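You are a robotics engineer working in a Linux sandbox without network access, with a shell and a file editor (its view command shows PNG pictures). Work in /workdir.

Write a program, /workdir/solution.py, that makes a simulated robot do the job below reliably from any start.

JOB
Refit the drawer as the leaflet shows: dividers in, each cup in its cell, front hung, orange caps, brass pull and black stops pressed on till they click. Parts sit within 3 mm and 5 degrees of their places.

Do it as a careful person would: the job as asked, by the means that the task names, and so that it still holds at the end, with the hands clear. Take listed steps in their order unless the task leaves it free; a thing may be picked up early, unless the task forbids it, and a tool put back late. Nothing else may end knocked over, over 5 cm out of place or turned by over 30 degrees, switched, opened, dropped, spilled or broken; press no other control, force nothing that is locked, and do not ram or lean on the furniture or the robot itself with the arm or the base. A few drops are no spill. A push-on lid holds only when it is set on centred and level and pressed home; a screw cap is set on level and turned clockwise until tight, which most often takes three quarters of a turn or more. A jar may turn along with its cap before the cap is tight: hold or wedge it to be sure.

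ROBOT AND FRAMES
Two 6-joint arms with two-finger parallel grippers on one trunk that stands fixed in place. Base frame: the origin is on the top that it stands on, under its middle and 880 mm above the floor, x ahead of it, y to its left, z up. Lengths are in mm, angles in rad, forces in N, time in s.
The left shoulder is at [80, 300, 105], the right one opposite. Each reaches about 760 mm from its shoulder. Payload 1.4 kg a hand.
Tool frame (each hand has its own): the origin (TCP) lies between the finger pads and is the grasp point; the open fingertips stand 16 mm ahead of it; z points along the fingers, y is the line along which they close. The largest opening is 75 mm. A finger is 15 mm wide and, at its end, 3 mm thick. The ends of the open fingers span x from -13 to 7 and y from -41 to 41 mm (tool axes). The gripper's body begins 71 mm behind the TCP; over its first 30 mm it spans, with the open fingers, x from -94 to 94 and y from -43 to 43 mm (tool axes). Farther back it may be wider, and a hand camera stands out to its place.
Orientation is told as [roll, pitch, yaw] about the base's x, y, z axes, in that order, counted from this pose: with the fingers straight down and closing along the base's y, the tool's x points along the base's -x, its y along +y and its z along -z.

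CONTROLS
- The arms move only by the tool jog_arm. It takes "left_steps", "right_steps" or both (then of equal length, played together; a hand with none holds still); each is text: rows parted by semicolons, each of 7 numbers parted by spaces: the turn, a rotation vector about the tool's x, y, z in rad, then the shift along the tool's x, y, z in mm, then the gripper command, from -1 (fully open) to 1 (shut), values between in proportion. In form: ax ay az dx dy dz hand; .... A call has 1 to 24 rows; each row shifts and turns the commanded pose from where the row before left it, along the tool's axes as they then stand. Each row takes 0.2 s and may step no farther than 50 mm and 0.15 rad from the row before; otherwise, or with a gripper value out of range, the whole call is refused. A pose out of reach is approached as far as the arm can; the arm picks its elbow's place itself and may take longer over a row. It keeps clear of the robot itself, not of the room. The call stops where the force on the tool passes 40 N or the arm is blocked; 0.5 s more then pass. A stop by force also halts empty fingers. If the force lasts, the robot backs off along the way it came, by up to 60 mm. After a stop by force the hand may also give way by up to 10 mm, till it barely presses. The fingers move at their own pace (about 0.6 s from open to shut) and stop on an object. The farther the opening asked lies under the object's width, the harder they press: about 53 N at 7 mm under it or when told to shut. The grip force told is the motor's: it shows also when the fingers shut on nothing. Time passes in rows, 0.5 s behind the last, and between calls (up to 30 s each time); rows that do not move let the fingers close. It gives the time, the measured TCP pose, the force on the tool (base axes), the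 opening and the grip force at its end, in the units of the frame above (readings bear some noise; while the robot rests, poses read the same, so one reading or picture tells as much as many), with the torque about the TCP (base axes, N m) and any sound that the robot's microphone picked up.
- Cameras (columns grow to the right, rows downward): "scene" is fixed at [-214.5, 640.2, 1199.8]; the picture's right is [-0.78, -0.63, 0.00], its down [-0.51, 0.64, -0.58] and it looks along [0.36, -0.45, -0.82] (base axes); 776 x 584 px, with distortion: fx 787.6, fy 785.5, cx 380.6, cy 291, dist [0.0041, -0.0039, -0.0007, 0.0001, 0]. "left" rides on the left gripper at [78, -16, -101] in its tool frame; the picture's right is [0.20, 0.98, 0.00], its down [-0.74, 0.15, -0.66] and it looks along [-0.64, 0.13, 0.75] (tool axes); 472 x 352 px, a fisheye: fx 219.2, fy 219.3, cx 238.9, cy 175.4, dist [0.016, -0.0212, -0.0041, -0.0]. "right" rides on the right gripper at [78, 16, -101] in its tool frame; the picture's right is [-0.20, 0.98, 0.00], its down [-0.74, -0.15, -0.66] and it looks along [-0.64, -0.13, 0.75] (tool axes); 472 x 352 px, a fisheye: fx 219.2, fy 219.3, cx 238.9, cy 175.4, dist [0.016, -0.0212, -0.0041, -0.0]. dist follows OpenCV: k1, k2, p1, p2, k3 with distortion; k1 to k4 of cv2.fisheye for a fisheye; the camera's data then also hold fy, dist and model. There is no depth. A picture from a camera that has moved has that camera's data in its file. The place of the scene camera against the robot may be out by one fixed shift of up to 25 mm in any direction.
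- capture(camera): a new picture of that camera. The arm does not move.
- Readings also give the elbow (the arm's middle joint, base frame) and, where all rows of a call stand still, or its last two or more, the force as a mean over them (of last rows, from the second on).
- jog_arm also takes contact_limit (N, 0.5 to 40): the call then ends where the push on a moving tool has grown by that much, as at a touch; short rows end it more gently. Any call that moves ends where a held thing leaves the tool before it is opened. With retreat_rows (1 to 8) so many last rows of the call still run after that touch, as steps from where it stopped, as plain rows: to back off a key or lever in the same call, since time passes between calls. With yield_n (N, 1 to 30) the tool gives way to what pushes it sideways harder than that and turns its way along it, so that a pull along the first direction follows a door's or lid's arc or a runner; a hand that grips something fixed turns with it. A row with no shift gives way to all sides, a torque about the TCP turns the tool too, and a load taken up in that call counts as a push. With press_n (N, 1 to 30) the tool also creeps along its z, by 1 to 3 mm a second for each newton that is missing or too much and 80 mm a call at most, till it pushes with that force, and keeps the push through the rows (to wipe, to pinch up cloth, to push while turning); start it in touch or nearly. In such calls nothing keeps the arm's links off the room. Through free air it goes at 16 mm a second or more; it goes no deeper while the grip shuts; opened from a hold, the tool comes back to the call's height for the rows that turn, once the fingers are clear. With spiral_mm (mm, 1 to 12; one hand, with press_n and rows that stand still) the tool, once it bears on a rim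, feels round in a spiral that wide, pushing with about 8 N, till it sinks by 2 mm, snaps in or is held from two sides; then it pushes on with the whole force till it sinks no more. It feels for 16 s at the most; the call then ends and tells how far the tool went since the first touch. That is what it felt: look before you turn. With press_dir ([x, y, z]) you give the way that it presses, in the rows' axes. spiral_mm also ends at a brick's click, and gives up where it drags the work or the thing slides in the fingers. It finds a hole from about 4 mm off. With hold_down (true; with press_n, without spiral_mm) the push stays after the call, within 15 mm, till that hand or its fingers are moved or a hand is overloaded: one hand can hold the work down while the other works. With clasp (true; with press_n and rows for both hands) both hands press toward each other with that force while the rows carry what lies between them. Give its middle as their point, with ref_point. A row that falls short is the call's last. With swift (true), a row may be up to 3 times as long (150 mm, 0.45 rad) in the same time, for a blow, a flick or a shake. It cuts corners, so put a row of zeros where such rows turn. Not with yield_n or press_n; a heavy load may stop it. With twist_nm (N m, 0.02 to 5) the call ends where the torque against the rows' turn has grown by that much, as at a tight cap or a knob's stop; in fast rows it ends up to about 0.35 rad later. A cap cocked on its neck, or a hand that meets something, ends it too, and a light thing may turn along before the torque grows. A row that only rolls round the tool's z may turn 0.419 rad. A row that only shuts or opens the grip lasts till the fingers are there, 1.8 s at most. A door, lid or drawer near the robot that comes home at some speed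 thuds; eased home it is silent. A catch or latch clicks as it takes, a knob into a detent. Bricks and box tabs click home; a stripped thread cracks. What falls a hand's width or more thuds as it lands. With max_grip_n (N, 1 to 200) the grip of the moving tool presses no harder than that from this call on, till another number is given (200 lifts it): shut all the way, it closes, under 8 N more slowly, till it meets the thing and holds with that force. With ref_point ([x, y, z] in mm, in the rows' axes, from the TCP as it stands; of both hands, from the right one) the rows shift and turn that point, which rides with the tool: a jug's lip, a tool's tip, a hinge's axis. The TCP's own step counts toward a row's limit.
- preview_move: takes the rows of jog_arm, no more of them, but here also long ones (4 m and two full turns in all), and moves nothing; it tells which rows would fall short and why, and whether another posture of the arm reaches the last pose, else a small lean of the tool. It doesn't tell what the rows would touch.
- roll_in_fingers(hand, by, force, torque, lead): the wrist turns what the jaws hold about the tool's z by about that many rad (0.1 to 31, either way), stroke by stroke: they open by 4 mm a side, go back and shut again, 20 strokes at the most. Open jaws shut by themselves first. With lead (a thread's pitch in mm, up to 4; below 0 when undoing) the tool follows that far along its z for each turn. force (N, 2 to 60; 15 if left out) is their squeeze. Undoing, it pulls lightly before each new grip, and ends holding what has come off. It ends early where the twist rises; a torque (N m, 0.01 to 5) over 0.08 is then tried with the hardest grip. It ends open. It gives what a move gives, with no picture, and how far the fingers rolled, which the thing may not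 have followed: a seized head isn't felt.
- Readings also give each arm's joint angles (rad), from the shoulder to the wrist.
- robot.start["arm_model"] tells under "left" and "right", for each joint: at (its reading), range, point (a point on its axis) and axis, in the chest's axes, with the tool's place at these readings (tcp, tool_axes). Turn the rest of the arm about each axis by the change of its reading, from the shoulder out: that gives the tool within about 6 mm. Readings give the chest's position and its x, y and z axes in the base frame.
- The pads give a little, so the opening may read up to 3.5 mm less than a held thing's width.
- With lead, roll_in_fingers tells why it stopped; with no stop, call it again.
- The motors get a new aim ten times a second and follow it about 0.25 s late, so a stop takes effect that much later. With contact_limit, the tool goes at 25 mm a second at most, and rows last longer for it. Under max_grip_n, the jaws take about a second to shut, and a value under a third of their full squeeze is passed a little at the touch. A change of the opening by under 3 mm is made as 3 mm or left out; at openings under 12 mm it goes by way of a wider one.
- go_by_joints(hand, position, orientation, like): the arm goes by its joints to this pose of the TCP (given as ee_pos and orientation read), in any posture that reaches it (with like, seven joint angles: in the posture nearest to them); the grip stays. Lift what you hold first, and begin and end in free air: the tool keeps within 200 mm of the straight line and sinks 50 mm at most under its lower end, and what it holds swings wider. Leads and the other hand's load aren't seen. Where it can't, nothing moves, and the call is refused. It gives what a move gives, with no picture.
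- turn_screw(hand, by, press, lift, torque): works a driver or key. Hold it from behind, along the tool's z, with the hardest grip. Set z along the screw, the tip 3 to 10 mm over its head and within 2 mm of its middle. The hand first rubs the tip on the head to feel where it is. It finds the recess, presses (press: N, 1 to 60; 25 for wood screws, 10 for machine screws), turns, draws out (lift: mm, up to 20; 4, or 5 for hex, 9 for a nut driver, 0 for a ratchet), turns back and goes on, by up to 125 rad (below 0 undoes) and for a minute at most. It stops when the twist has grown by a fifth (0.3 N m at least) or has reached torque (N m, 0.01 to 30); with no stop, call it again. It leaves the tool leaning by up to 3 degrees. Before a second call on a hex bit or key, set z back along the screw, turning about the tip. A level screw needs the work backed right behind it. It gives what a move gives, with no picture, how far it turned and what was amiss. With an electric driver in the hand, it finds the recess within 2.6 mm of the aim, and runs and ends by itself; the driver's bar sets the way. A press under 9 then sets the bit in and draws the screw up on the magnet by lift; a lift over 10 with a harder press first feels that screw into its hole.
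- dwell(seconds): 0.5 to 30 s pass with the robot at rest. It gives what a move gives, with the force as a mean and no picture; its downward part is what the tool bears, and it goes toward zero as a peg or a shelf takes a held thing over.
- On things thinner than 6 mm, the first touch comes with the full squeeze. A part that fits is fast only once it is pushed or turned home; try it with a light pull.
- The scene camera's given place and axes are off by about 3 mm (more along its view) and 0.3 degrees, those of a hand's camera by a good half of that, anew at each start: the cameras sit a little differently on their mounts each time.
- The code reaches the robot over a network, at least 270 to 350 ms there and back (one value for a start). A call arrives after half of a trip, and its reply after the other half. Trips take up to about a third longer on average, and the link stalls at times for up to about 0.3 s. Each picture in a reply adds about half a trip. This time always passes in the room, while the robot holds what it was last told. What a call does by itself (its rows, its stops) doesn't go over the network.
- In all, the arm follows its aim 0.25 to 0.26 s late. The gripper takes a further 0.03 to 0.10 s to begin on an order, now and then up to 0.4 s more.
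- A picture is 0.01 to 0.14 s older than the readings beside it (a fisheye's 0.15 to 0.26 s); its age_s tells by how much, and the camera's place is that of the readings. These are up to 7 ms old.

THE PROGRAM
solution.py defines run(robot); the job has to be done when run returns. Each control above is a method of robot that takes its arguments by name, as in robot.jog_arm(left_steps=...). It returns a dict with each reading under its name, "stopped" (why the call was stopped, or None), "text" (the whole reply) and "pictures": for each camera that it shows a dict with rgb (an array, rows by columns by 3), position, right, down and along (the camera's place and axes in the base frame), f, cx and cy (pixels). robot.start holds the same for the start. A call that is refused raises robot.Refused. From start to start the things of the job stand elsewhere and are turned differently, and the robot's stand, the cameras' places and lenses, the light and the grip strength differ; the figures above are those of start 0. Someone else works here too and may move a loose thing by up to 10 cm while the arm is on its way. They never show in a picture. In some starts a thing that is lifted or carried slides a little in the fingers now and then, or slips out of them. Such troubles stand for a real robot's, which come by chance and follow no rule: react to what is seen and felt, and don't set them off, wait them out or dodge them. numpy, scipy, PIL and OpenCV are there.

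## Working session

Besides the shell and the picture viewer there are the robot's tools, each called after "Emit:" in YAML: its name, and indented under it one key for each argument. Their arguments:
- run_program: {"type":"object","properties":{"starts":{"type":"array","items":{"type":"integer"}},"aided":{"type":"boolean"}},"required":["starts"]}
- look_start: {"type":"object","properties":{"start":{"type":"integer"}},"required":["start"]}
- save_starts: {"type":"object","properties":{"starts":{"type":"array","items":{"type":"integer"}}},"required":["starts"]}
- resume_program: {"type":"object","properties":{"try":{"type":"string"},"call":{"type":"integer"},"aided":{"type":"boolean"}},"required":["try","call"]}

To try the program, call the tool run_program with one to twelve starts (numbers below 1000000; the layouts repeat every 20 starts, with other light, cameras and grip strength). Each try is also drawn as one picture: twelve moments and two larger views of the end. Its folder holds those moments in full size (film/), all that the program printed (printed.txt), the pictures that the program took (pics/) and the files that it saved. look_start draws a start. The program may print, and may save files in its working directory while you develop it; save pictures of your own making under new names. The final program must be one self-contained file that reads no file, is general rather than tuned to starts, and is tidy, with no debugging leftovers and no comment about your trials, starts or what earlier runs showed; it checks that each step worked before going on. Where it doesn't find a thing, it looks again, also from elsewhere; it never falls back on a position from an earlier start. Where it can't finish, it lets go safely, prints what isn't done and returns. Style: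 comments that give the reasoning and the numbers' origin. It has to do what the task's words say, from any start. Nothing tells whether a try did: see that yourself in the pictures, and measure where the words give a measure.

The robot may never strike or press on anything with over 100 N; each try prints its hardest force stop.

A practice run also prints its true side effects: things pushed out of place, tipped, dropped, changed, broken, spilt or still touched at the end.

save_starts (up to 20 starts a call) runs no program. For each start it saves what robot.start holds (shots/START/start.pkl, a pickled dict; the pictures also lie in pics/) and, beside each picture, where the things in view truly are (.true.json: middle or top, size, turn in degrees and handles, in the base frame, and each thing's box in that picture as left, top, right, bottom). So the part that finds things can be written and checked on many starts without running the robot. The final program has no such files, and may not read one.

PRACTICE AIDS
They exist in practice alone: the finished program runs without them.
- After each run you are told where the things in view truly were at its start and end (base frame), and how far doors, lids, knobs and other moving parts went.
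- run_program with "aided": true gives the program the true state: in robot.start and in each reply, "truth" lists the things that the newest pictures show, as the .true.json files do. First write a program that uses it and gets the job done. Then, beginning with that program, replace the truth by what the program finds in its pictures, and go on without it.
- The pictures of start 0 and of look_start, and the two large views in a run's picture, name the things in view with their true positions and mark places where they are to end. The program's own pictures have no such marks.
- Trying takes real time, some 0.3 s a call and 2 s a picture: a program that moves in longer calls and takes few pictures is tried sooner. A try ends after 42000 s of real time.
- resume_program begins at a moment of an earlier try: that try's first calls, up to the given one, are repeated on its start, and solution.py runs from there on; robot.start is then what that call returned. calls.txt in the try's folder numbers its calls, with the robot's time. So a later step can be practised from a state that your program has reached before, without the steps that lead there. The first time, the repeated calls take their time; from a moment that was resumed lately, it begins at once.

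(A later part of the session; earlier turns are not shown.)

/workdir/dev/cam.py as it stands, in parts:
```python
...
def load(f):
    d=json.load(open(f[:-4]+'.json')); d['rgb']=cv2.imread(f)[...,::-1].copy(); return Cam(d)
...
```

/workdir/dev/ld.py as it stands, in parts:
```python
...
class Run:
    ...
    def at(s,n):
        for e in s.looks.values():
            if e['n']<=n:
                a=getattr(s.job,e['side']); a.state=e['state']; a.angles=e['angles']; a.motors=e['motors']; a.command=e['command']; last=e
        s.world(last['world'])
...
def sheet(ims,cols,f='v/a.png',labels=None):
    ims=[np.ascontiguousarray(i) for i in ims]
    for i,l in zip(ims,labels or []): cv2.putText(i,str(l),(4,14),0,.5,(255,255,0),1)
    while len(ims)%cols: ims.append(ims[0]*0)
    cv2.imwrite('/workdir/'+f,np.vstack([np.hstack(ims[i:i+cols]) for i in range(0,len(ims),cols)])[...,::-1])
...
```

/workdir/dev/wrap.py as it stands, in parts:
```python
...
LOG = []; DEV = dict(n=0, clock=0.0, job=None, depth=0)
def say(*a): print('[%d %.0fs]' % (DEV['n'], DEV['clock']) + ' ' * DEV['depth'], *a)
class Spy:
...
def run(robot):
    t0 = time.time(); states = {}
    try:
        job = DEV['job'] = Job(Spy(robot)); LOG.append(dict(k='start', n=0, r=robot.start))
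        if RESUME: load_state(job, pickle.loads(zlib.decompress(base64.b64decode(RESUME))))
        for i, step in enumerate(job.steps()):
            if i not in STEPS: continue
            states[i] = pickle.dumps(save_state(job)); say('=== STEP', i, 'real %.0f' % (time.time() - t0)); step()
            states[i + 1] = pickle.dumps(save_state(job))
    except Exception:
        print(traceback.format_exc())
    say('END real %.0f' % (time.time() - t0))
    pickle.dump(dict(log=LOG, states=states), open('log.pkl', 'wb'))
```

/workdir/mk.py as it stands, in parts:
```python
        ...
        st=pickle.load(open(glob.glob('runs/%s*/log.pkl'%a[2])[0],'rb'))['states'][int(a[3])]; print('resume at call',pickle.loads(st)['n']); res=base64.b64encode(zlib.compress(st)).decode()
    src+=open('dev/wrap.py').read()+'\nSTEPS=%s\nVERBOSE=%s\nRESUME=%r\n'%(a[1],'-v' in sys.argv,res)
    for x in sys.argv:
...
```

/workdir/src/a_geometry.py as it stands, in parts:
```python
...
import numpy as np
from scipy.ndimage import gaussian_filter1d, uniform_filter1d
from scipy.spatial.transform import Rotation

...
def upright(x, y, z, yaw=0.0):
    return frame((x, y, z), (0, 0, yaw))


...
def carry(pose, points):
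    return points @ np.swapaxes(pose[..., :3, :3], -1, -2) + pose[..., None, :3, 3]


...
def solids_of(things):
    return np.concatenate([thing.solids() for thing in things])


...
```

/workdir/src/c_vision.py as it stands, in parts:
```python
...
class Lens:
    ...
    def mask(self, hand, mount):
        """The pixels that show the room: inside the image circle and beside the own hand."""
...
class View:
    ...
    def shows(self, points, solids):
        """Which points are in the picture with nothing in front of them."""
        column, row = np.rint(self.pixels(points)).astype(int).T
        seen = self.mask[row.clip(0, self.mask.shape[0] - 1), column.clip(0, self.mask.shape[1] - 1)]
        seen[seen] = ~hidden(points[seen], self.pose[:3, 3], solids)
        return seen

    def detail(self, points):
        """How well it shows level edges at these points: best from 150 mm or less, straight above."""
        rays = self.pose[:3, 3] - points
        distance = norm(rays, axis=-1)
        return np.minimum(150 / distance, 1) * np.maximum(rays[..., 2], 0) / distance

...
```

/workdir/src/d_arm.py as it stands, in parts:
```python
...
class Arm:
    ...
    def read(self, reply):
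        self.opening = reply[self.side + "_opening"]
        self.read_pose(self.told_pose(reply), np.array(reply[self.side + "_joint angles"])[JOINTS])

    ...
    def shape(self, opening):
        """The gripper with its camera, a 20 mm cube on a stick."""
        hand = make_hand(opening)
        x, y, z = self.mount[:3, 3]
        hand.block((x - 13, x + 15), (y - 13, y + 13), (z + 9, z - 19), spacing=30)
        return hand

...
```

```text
[42 74s] look r [0.4] 1 innov [ 2.38  2.87 -2.98  2.42 -0.65  5.86]
[43 74s] route r to [ 296.6 -298.4  162.3] [-0.1 -6.6  0.1] ok
[44 80s] END real 72

start 29: the program ran to its end; ended at 75 s after 44 calls; force stops 0; side effects: none; picture: runs/016_start29/film.png
truly, at the start (base frame, mm): long divider middle [330.0, 408.0, 34.0], turned 0.0 degrees; long divider middle [330.0, 371.0, 34.0], turned 0.0 degrees; short divider middle [285.0, 334.0, 34.0], turned 0.0 degrees; short divider middle [285.0, 297.0, 34.0], turned 0.0 degrees; short divider middle [285.0, 260.0, 34.0], turned 0.0 degrees; short divider middle [285.0, 223.0, 34.0], turned 0.0 degrees; sage drawer front panel middle [340.0, -393.0, 62.0], turned 0.0 degrees; red insert cup middle [315.0, -309.0, 42.0], turned -90.0 degrees; blue insert cup middle [315.0, -227.0, 42.0], turned -90.0 degrees; yellow insert cup middle [407.0, -244.0, 42.0], turned -90.0 degrees; white insert cup middle [407.0, -326.0, 42.0], turned -90.0 degrees; brass edge pull middle [183.0, -292.0, 30.0], turned -90.0 degrees; locking cap middle [239.0, -222.0, 24.0], turned 65.0 degrees; rubber stop middle [250.0, -306.0, 23.0], turned -90.0 degrees; locking cap middle [250.0, -259.0, 24.0], turned -90.0 degrees; rubber stop middle [193.0, -213.0, 23.0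], turned -90.0 degrees
truly, at the end (base frame, mm): long divider middle [330.0, 408.0, 34.0], turned 0.0 degrees; long divider middle [330.0, 371.0, 34.0], turned 0.0 degrees; short divider middle [285.0, 334.0, 34.0], turned 0.0 degrees; short divider middle [285.0, 297.0, 34.0], turned 0.0 degrees; short divider middle [285.0, 260.0, 34.0], turned 0.0 degrees; short divider middle [285.0, 223.0, 34.0], turned 0.0 degrees; sage drawer front panel middle [340.0, -393.0, 62.0], turned 0.0 degrees; red insert cup middle [315.0, -309.0, 42.0], turned -90.0 degrees; blue insert cup middle [315.0, -227.0, 42.0], turned -90.0 degrees; yellow insert cup middle [407.0, -244.0, 42.0], turned -90.0 degrees; white insert cup middle [407.0, -326.0, 42.0], turned -90.0 degrees; brass edge pull middle [183.0, -292.0, 30.0], turned -90.0 degrees; locking cap middle [239.0, -222.0, 24.0], turned 65.0 degrees; rubber stop middle [250.0, -306.0, 23.0], turned -90.0 degrees; locking cap middle [250.0, -259.0, 24.0], turned -90.0 degrees; rubber stop middle [193.0, -213.0, 23.0], turned -90.0 degrees
[0 0s] === STEP 0 real 0
[2 3s] opening l 0 -> 0.0
[5 10s] look l [0.49] 1 innov [  5.33  -2.6    0.58  27.64 -15.59 -11.72]
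[6 10s] route l to [277.  70. 150.] [  0.   -8.6 -17.2] ok
[8 15s] look l [0.52] 1 innov [ 0.85  1.24 -1.76  4.94 -9.9   3.39]
[9 15s] route l to [331.4 269.9 157. ] [   0.    10.2 -130.2] ok
[11 22s] look l [0.41] 1 innov [-2.27  1.03 -0.12  0.37  7.87  0.02]
[12 22s] route l to [340.4 329.5 151.8] [ -0.    9.9 -78. ] ok
[14 26s] look l [0.38] 1 innov [ 0.11 -1.06  0.4  -0.19  0.73  4.18]
[15 26s] route l to [425.8 353.2 145.2] [  0.   13.5 -86. ] ok
[17 30s] look l [0.44] 1 innov [ 0.61 -0.36  0.13  1.19  3.41 -2.3 ]
[18 30s] route l to [347.7 320.4 147. ] [  0.    9.3 -79.7] ok
[20 34s] look l [0.4] 1 innov [-0.61  0.23 -0.28 -0.64  0.76  4.67]
[21 34s] route l to [295.8 300.6 159.7] [ 0.1 -5.6  0.2] ok
[24 42s] opening r 0 -> 0.0
[27 49s] look r [0.43] 1 innov [  6.61  -5.22   4.54 -41.87  36.49  -5.03]
[28 49s] route r to [277. -70. 150.] [ 0.  -8.6 17.2] ok
[30 54s] look r [0.45] 1 innov [-0.83  1.22 -1.76 -0.35 -9.5   0.2 ]
[31 54s] route r to [ 354.5 -280.1  146.6] [ 0.  16.5 79.4] ok
[33 59s] look r [0.36] 1 innov [0.59 1.38 0.76 4.37 2.07 1.46]
[34 59s] route r to [ 324.  -307.8  152.3] [ 0.   7.6 73.6] ok
[36 63s] look r [0.31, 0.31, 0.31] 7 innov [-1.02  1.96 -2.38  2.07  7.5   2.16]
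[37 63s] route r to [ 370.  -370.4  166.6] [ 0.  -1.7 79.7] ok
[39 67s] look r [0.36] 1 innov [-2.52 -2.59  2.77 -3.45 -2.54 -1.79]
[40 67s] route r to [ 373.1 -368.9  163.5] [-0.   4.9 73.7] ok
[42 70s] look r [0.38] 1 innov [-0.84 -0.39  1.56 -2.6  -1.53 -2.15]
[43 70s] route r to [ 294.2 -295.3  157.5] [ 0.1 -5.6 -0.1] ok
[44 75s] END real 67

start 30: the program ran to its end; ended at 79 s after 44 calls; force stops 0; side effects: none; picture: runs/016_start30/film.png
truly, at the start (base frame, mm): long divider middle [330.0, 408.0, 34.0], turned 0.0 degrees; long divider middle [330.0, 371.0, 34.0], turned 0.0 degrees; short divider middle [285.0, 334.0, 34.0], turned 0.0 degrees; short divider middle [285.0, 297.0, 34.0], turned 0.0 degrees; short divider middle [285.0, 260.0, 34.0], turned 0.0 degrees; short divider middle [285.0, 223.0, 34.0], turned 0.0 degrees; sage drawer front panel middle [340.0, -393.0, 62.0], turned 0.0 degrees; red insert cup middle [315.0, -309.0, 42.0], turned -90.0 degrees; blue insert cup middle [315.0, -227.0, 42.0], turned -90.0 degrees; yellow insert cup middle [407.0, -244.0, 42.0], turned -90.0 degrees; white insert cup middle [407.0, -326.0, 42.0], turned -90.0 degrees; brass edge pull middle [183.0, -292.0, 30.0], turned -90.0 degrees; locking cap middle [250.0, -213.0, 24.0], turned -90.0 degrees; rubber stop middle [250.0, -306.0, 23.0], turned -90.0 degrees; locking cap middle [250.0, -259.0, 24.0], turned -90.0 degrees; rubber stop middle [195.0, -199.0, 23.0], turned -26.0 degrees
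truly, at the end (base frame, mm): long divider middle [330.0, 408.0, 34.0], turned 0.0 degrees; long divider middle [330.0, 371.0, 34.0], turned 0.0 degrees; short divider middle [285.0, 334.0, 34.0], turned 0.0 degrees; short divider middle [285.0, 297.0, 34.0], turned 0.0 degrees; short divider middle [285.0, 260.0, 34.0], turned 0.0 degrees; short divider middle [285.0, 223.0, 34.0], turned 0.0 degrees; sage drawer front panel middle [340.0, -393.0, 62.0], turned 0.0 degrees; red insert cup middle [315.0, -309.0, 42.0], turned -90.0 degrees; blue insert cup middle [315.0, -227.0, 42.0], turned -90.0 degrees; yellow insert cup middle [407.0, -244.0, 42.0], turned -90.0 degrees; white insert cup middle [407.0, -326.0, 42.0], turned -90.0 degrees; brass edge pull middle [183.0, -292.0, 30.0], turned -90.0 degrees; locking cap middle [250.0, -213.0, 24.0], turned -90.0 degrees; rubber stop middle [250.0, -306.0, 23.0], turned -90.0 degrees; locking cap middle [250.0, -259.0, 24.0], turned -90.0 degrees; rubber stop middle [195.0, -199.0, 23.0], turned -26.0 degrees
[0 0s] === STEP 0 real 0
[2 3s] opening l 0 -> 0.0
[5 10s] look l [0.41] 1 innov [ 14.    -3.14  -1.73   4.18 -19.32 -93.12]
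[6 10s] route l to [277.  70. 150.] [  0.   -8.6 -17.2] ok
[8 15s] look l [0.46] 1 innov [ 6.98  3.75 -0.5  19.12  4.52  1.21]
[9 15s] route l to [331.4 269.9 157. ] [   0.    10.2 -130.2] ok
[11 22s] look l [0.35] 1 innov [-3.89  0.87  1.58  1.79  1.27 -0.54]
[12 22s] route l to [340.4 329.5 151.8] [ -0.    9.9 -78. ] ok
[14 27s] look l [0.35] 1 innov [ 1.93 -1.02 -0.05  2.25 -2.36  3.45]
[15 27s] route l to [297.6 331.2 159.5] [ -0.   -3.9 -67.9] ok
[17 30s] look l [0.3, 0.29, 0.29] 7 innov [ 1.01  0.41  0.33 -2.64  4.77  1.16]
[18 30s] route l to [369.5 283.6 186.2] [  -0.     9.7 -132.6] ok
[20 36s] look l [0.36] 1 innov [ 0.37  0.1   0.5   0.93 -2.28 -1.63]
[21 36s] route l to [295.6 303.8 160.7] [ 0.3 -5.7  0.1] ok
[24 45s] opening r 0 -> 0.0
[27 52s] look r [0.51] 1 innov [ -5.52   0.98   1.11  10.83 -15.93 -16.34]
[28 52s] route r to [277. -70. 150.] [ 0.  -8.6 17.2] ok
[30 57s] look r [0.52] 1 innov [-1.56  3.55 -3.37  7.43 -7.9  -1.18]
[31 57s] route r to [ 207.7 -255.5  161.4] [ 0.  -7.3 50.7] ok
[33 62s] look r [0.41] 1 innov [-3.33  1.13 -0.71 -4.76 -4.98 -0.61]
[34 62s] route r to [ 311.5 -310.6  146.1] [ 0.   5.9 68.7] ok
[36 65s] look r [0.4] 1 innov [ 0.2  -1.53  4.21  3.68 -7.67 -7.48]
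[37 65s] route r to [ 247.1 -261.4  147.7] [ -0.   16.3 117.2] ok
[39 70s] look r [0.51] 1 innov [ 0.41 -0.33 -1.54  9.51 -0.18  7.16]
[40 70s] route r to [ 299.2 -336.5  145.9] [  0.  -10.4  82.5] ok
[42 74s] look r [0.37] 1 innov [-0.23  1.88 -3.83  6.1  19.5   4.97]
[43 74s] route r to [ 294.3 -294.8  163.3] [ 0.2 -5.8  0.3] ok
[44 79s] END real 69

start 31: the program ran to its end; ended at 78 s after 44 calls; force stops 0; side effects: none; picture: runs/016_start31/film.png
truly, at the start (base frame, mm): long divider middle [330.0, 408.0, 34.0], turned 0.0 degrees; long divider middle [330.0, 371.0, 34.0], turned 0.0 degrees; short divider middle [285.0, 334.0, 34.0], turned 0.0 degrees; short divider middle [285.0, 297.0, 34.0], turned 0.0 degrees; short divider middle [285.0, 260.0, 34.0], turned 0.0 degrees; short divider middle [285.0, 223.0, 34.0], turned 0.0 degrees; sage drawer front panel middle [340.0, -393.0, 62.0], turned 0.0 degrees; red insert cup middle [315.0, -309.0, 42.0], turned -90.0 degrees; blue insert cup middle [315.0, -227.0, 42.0], turned -90.0 degrees; yellow insert cup middle [407.0, -244.0, 42.0], turned -90.0 degrees; white insert cup middle [407.0, -326.0, 42.0], turned -90.0 degrees; brass edge pull middle [183.0, -292.0, 30.0], turned -90.0 degrees; locking cap middle [250.0, -213.0, 24.0], turned -90.0 degrees; rubber stop middle [243.0, -298.0, 23.0], turned -41.0 degrees; locking cap middle [250.0, -259.0, 24.0], turned -90.0 degrees; rubber stop middle [193.0, -213.0, 23.0], turned -90.0 degrees
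truly, at the end (base frame, mm): long divider middle [330.0, 408.0, 34.0], turned 0.0 degrees; long divider middle [330.0, 371.0, 34.0], turned 0.0 degrees; short divider middle [285.0, 334.0, 34.0], turned 0.0 degrees; short divider middle [285.0, 297.0, 34.0], turned 0.0 degrees; short divider middle [285.0, 260.0, 34.0], turned 0.0 degrees; short divider middle [285.0, 223.0, 34.0], turned 0.0 degrees; sage drawer front panel middle [340.0, -393.0, 62.0], turned 0.0 degrees; red insert cup middle [315.0, -309.0, 42.0], turned -90.0 degrees; blue insert cup middle [315.0, -227.0, 42.0], turned -90.0 degrees; yellow insert cup middle [407.0, -244.0, 42.0], turned -90.0 degrees; white insert cup middle [407.0, -326.0, 42.0], turned -90.0 degrees; brass edge pull middle [183.0, -292.0, 30.0], turned -90.0 degrees; locking cap middle [250.0, -213.0, 24.0], turned -90.0 degrees; rubber stop middle [243.0, -298.0, 23.0], turned -41.0 degrees; locking cap middle [250.0, -259.0, 24.0], turned -90.0 degrees; rubber stop middle [193.0, -213.0, 23.0], turned -90.0 degrees
[0 0s] === STEP 0 real 0
[2 3s] opening l 0 -> 0.0
[5 10s] look l [0.44] 1 innov [ 10.09  -5.27  -3.23 -15.99 -34.88 -72.94]
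[6 10s] route l to [277.  70. 150.] [ -0.   -8.6 -17.2] ok
[8 15s] look l [0.49] 1 innov [ 4.12  3.17 -2.66  7.66 -1.24  4.5 ]
[9 15s] route l to [331.4 269.9 157. ] [   0.    10.2 -130.2] ok
[11 22s] look l [0.36] 1 innov [-3.94 -0.56 -1.03  0.54  9.58 -3.41]
[12 22s] route l to [314.5 262.6 147.4] [ -0.   -0.  -77.4] ok
[14 27s] look l [0.4] 1 innov [-1.07  0.46  1.81  1.82 -0.61  5.02]
[15 27s] route l to [326.1 271.5 150.3] [  0.    0.6 -71.7] ok
[17 31s] look l [0.39] 1 innov [-0.39  0.79  0.8   1.1   1.21  0.74]
[18 31s] route l to [332.5 364.3 151.4] [  0.   -7.1 -58.5] ok
[20 35s] look l [0.38] 1 innov [ 0.48 -2.18 -2.53 -3.04  9.6  -5.37]
[21 35s] route l to [289.9 300.2 159.3] [ 0.  -5.4 -0.2] ok
[24 42s] opening r 0 -> 0.0
[27 50s] look r [0.47] 1 innov [  4.96   2.97   1.64  -0.79 -18.91  34.14]
[28 50s] route r to [277. -70. 150.] [ 0.  -8.6 17.2] ok
[30 55s] look r [0.52] 1 innov [ 1.37 -1.29 -2.83 -0.98 -6.1  -3.27]
[31 55s] route r to [ 265.1 -319.5  153.5] [ 0.  -4.2 80. ] ok
[33 61s] look r [0.38] 1 innov [-3.5   3.07 -5.16 15.22  9.93 -0.13]
[34 61s] route r to [ 391.1 -322.   146. ] [-0.   1.2 82. ] ok
[36 66s] look r [0.4] 1 innov [ 1.83  1.17 -2.96 -3.08  4.69  4.95]
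[37 66s] route r to [ 315.1 -315.5  159. ] [ 0.  -3.4 82.3] ok
[39 69s] look r [0.39] 1 innov [-0.58 -0.38  0.62 -1.48 -0.76 -3.17]
[40 69s] route r to [ 304.6 -296.   149.1] [ 0.  -9.1 68.5] ok
[42 73s] look r [0.32, 0.29, 0.32] 7 innov [ 0.01 -0.7  -0.22  3.82 -5.92 -0.67]
[43 73s] route r to [ 290.5 -296.6  155.6] [ 0.7 -5.3  0. ] ok
[44 78s] END real 69
```

```bash
cd /workdir && python3 - <<'E'
s=open('dev/wrap.py').read()
s=s.replace("def say(*a): print('[%d %.0fs]' % (DEV['n'], DEV['clock']) + ' ' * DEV['depth'], *a)","OUT = open('out.txt', 'w')\ndef say(*a): print('[%d %.0fs]' % (DEV['n'], DEV['clock']) + ' ' * DEV['depth'], *a, file=OUT, flush=True)")
s=s.replace("        print(traceback.format_exc())","        say(traceback.format_exc()); print('step', i, traceback.format_exc().strip().split('\\n')[-1][:200])")
open('dev/wrap.py','w').write(s)
s=open('src/a_geometry.py').read()
s=s.replace("from scipy.ndimage import gaussian_filter1d, uniform_filter1d\n","from scipy.fft import fft2, ifft2\nfrom scipy.ndimage import gaussian_filter1d, maximum_filter, uniform_filter1d\n")
open('src/a_geometry.py','w').write(s)
s=open('src/c_vision.py').read()
s+='''

CELL = 1.5      # mm per cell of a map
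MAP = np.stack(np.meshgrid(np.arange(384) * CELL - 280, np.arange(640) * CELL - 480, indexing="ij"), -1)


def edge_map(views, height):
    """The edges that the views show on a level plane; only those at that height add up.

    An edge is a complex number with twice its normal's angle, so that its sign doesn't matter.
    """
    points, total, weights = np.dstack([MAP, np.full(MAP.shape[:2], height)]), 0, 0.5
    for view in views:
        pixels = view.pixels(points).astype(np.float32)
        tones = cv2.GaussianBlur(cv2.remap(view.tones, pixels, None, cv2.INTER_LINEAR), (0, 0), 0.7)
        along_x, along_y = np.gradient(tones, axis=(0, 1))
        edges = ((along_x + 1j * along_y) ** 2).mean(2)
        weight = view.detail(points) * cv2.remap(view.mask.astype(np.uint8), pixels, None, cv2.INTER_NEAREST)
        total, weights = total + weight * edges / (np.abs(edges) + 0.05 ** 2), weights + weight
    return total / weights


def matches(edges, outline, yaws, count):
    """The likeliest places (x, y, yaw) of an outline of level edge pieces on a map, with scores."""
    spectrum, scores = fft2(edges.astype(np.complex64)), []
    shares = np.linspace(0.05, 0.95, 10)[:, None, None]
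    for yaw in yaws:
        turned = carry(upright(0, 0, 0, yaw), outline)
        along = (turned[:, 1] - turned[:, 0]) @ (1, 1j, 0)
        cells = np.rint((turned[:, 0] * shares + turned[:, 1] * (1 - shares)) / CELL).astype(int)
        stamp = np.zeros(edges.shape, np.complex64)
        np.add.at(stamp, (cells[..., 0], cells[..., 1]), np.tile(-along ** 2 / np.abs(along), (10, 1)))
        scores.append(ifft2(spectrum * fft2(stamp).conj()).real / (10 * np.abs(along).sum()))
    best = np.max(scores, 0)
    peaks = np.argwhere(best == maximum_filter(best, 9))
    peaks = peaks[np.argsort(-best[tuple(peaks.T)])[:count]]
    return [(*MAP[i, j], yaws[np.argmax([score[i, j] for score in scores])], best[i, j]) for i, j in peaks]


def colour_at(points, views):
    """The middling colour at some points, as logarithms: red and blue over green, brightness."""
    samples = []
    for view in views:
        column, row = np.rint(view.pixels(points[view.shows(points, view.solids)])).astype(int).T
        samples.append(view.logs[row, column])
    samples = np.concatenate(samples) @ np.array([(1, -1, 0), (0, -1, 1), (1 / 3, 1 / 3, 1 / 3)]).T
    return np.median(samples, 0) if len(samples) else np.full(3, np.nan)
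'''
open('src/c_vision.py','w').write(s)
E
cat >> dev/ld.py <<'E'
def truth(dirname, which='start'):
    import json,re
    n=int(dirname.split('start')[-1])%20; out={}
    for f in glob.glob('/workdir/shots/%d/pics/*.true.json'%n):
        d=json.load(open(f))
        for t in (d if isinstance(d,list) else d.get('things',d)): out[t['name'],tuple(t['centre'])]=t
    T=[]
    for (name,c),t in out.items():
        nm={'sage drawer front panel':'front','brass edge pull':'brass pull','locking cap':'orange cap','rubber stop':'black stop'}.get(name,name.replace(' insert',''))
        yaw=np.radians(t['yaw']+(0 if 'divider' in nm else 90)); c=np.array(c)
        if nm=='front': c=c+(0,-17.5,0)
        T.append((nm,upright(c[0]-297,c[1],t['foot_top_z'][0],yaw)))
    return T
E
cat > dev/t.py <<'E'
exec(open('/workdir/dev/ld.py').read())
C={}
for st in range(20,32):
    r=Run('016_start%d'%st); job=r.job; views=[r.view(n) for n in r.looks]; T=truth(r.dir)
    for v in views: v.solids=solids_of(job.fixed)
    pp=[]
    for nm,P in T:
        part=[p for p in job.parts if p.name==nm and not p.found][0]; part.pose=P; part.found=True
    sol=solids_of(job.fixed+job.parts); errs=[]
    for side in 'left','right':
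        vs=[v for v in views if v.arm.side==side]; sg=1 if side=='left' else -1
        grid=np.mgrid[-140:260:25, 190:430:25, 16:17].reshape(3,-1).T*(1.,sg,1)
        for v in vs: v.solids=sol
        board=colour_at(grid,vs)
        for v in vs: v.solids=solids_of(job.fixed)
        C.setdefault('board',[]).append(board)
        for p in job.parts:
            if p.pose[1,3]*sg>0: C.setdefault(p.name,[]).append(colour_at(carry(p.pose,p.patches),vs)-board)
for k,v in C.items(): print(k,np.nanmean(v,0),np.nanstd(v,0),np.nanmin(v,0),np.nanmax(v,0))
t=time.time(); ims=[]
for h in (52,68,31):
    E=edge_map(views,h); hsv=np.dstack([(np.angle(E)/np.pi*90)%180,np.full(E.shape,200),np.clip(abs(E)*330,0,255)]).astype(np.uint8); ims.append(cv2.cvtColor(hsv,cv2.COLOR_HSV2RGB)[::-1,::-1])
print(time.time()-t); sheet(ims,2)
E
python3 dev/t.py
```

```text
Traceback (most recent call last):
  File "/workdir/dev/t.py", line 8, in <module>
    part=[p for p in job.parts if p.name==nm and not p.found][0]; part.pose=P; part.found=True
         ~~~~~~~~~~~~~~~~~~~~~~~~~~~~~~~~~~~~~~~~~~~~~~~~~~~~^^^
IndexError: list index out of range
```

View /workdir/v/a.png

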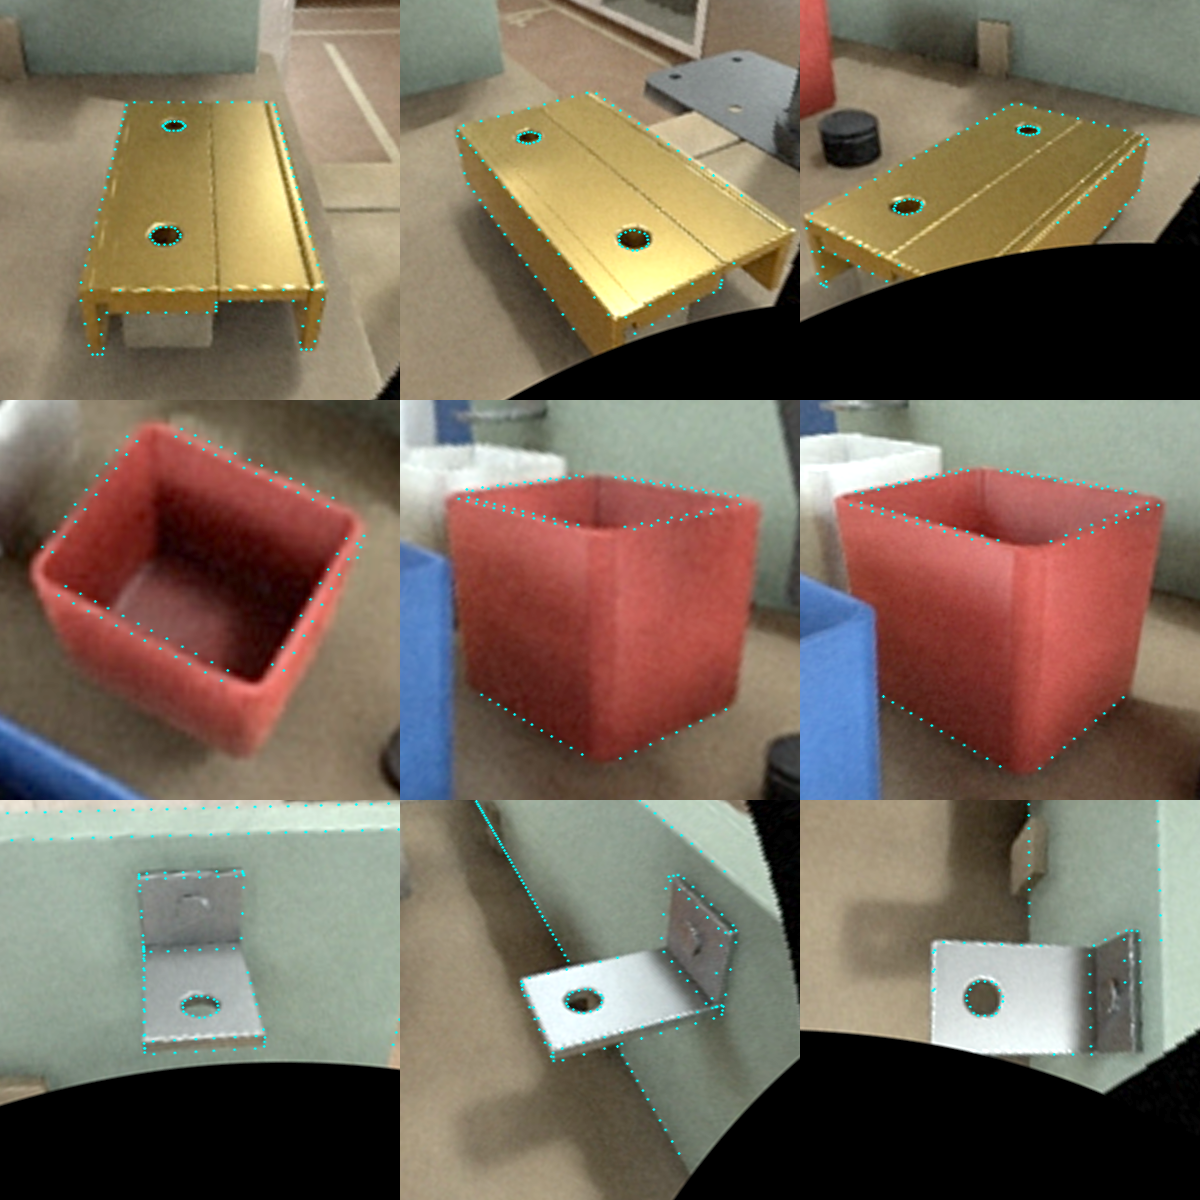

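```bash
cd /workdir && python3 - <<'E'
s=open('dev/ld.py').read()
s=s.replace("glob.glob('/workdir/shots/%d/pics/*.true.json'%n)","glob.glob('/workdir/shots/%d/pics/*scene.true.json'%n)")
s=s.replace("        yaw=np.radians(t['yaw']+","        if not any(w in nm for w in ('front','pull','cap','stop','divider',' cup')): continue\n        yaw=np.radians(t['yaw']+")
open('dev/ld.py','w').write(s)
E
python3 dev/t.py
```

```text
board [ 0.18 -0.24  4.72] [0.02 0.02 0.14] [ 0.13 -0.29  4.39] [ 0.22 -0.19  5.09]
long divider [ 0.11 -0.02 -0.11] [0.04 0.06 0.31] [ 0.07 -0.18 -0.92] [0.25 0.04 0.2 ]
short divider [ 0.1  -0.01  0.01] [0.02 0.03 0.14] [ 0.07 -0.08 -0.35] [0.14 0.04 0.26]
front [-0.21  0.12  0.49] [0.01 0.01 0.03] [-0.22  0.1   0.46] [-0.19  0.13  0.55]
red cup [ 0.89  0.11 -0.73] [0.03 0.02 0.07] [ 0.84  0.09 -0.9 ] [ 0.95  0.16 -0.65]
blue cup [-0.64  0.78 -0.75] [0.04 0.03 0.12] [-0.67  0.73 -1.09] [-0.51  0.85 -0.62]
yellow cup [ 0.12 -0.86 -0.38] [0.02 0.04 0.11] [ 0.1  -0.94 -0.7 ] [ 0.17 -0.8  -0.24]
white cup [-0.13  0.16  0.21] [0.01 0.01 0.1 ] [-0.15  0.12 -0.  ] [-0.11  0.18  0.32]
brass pull [ 0.06 -0.4   0.08] [0.01 0.02 0.09] [ 0.03 -0.44 -0.1 ] [ 0.09 -0.36  0.2 ]
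orange cap [ 0.29 -0.34  0.22] [0.03 0.02 0.06] [ 0.24 -0.38  0.07] [ 0.34 -0.29  0.38]
black stop [-0.1   0.2  -0.62] [0.02 0.01 0.07] [-0.14  0.17 -0.7 ] [-0.06  0.22 -0.43]
1.3027949333190918
```

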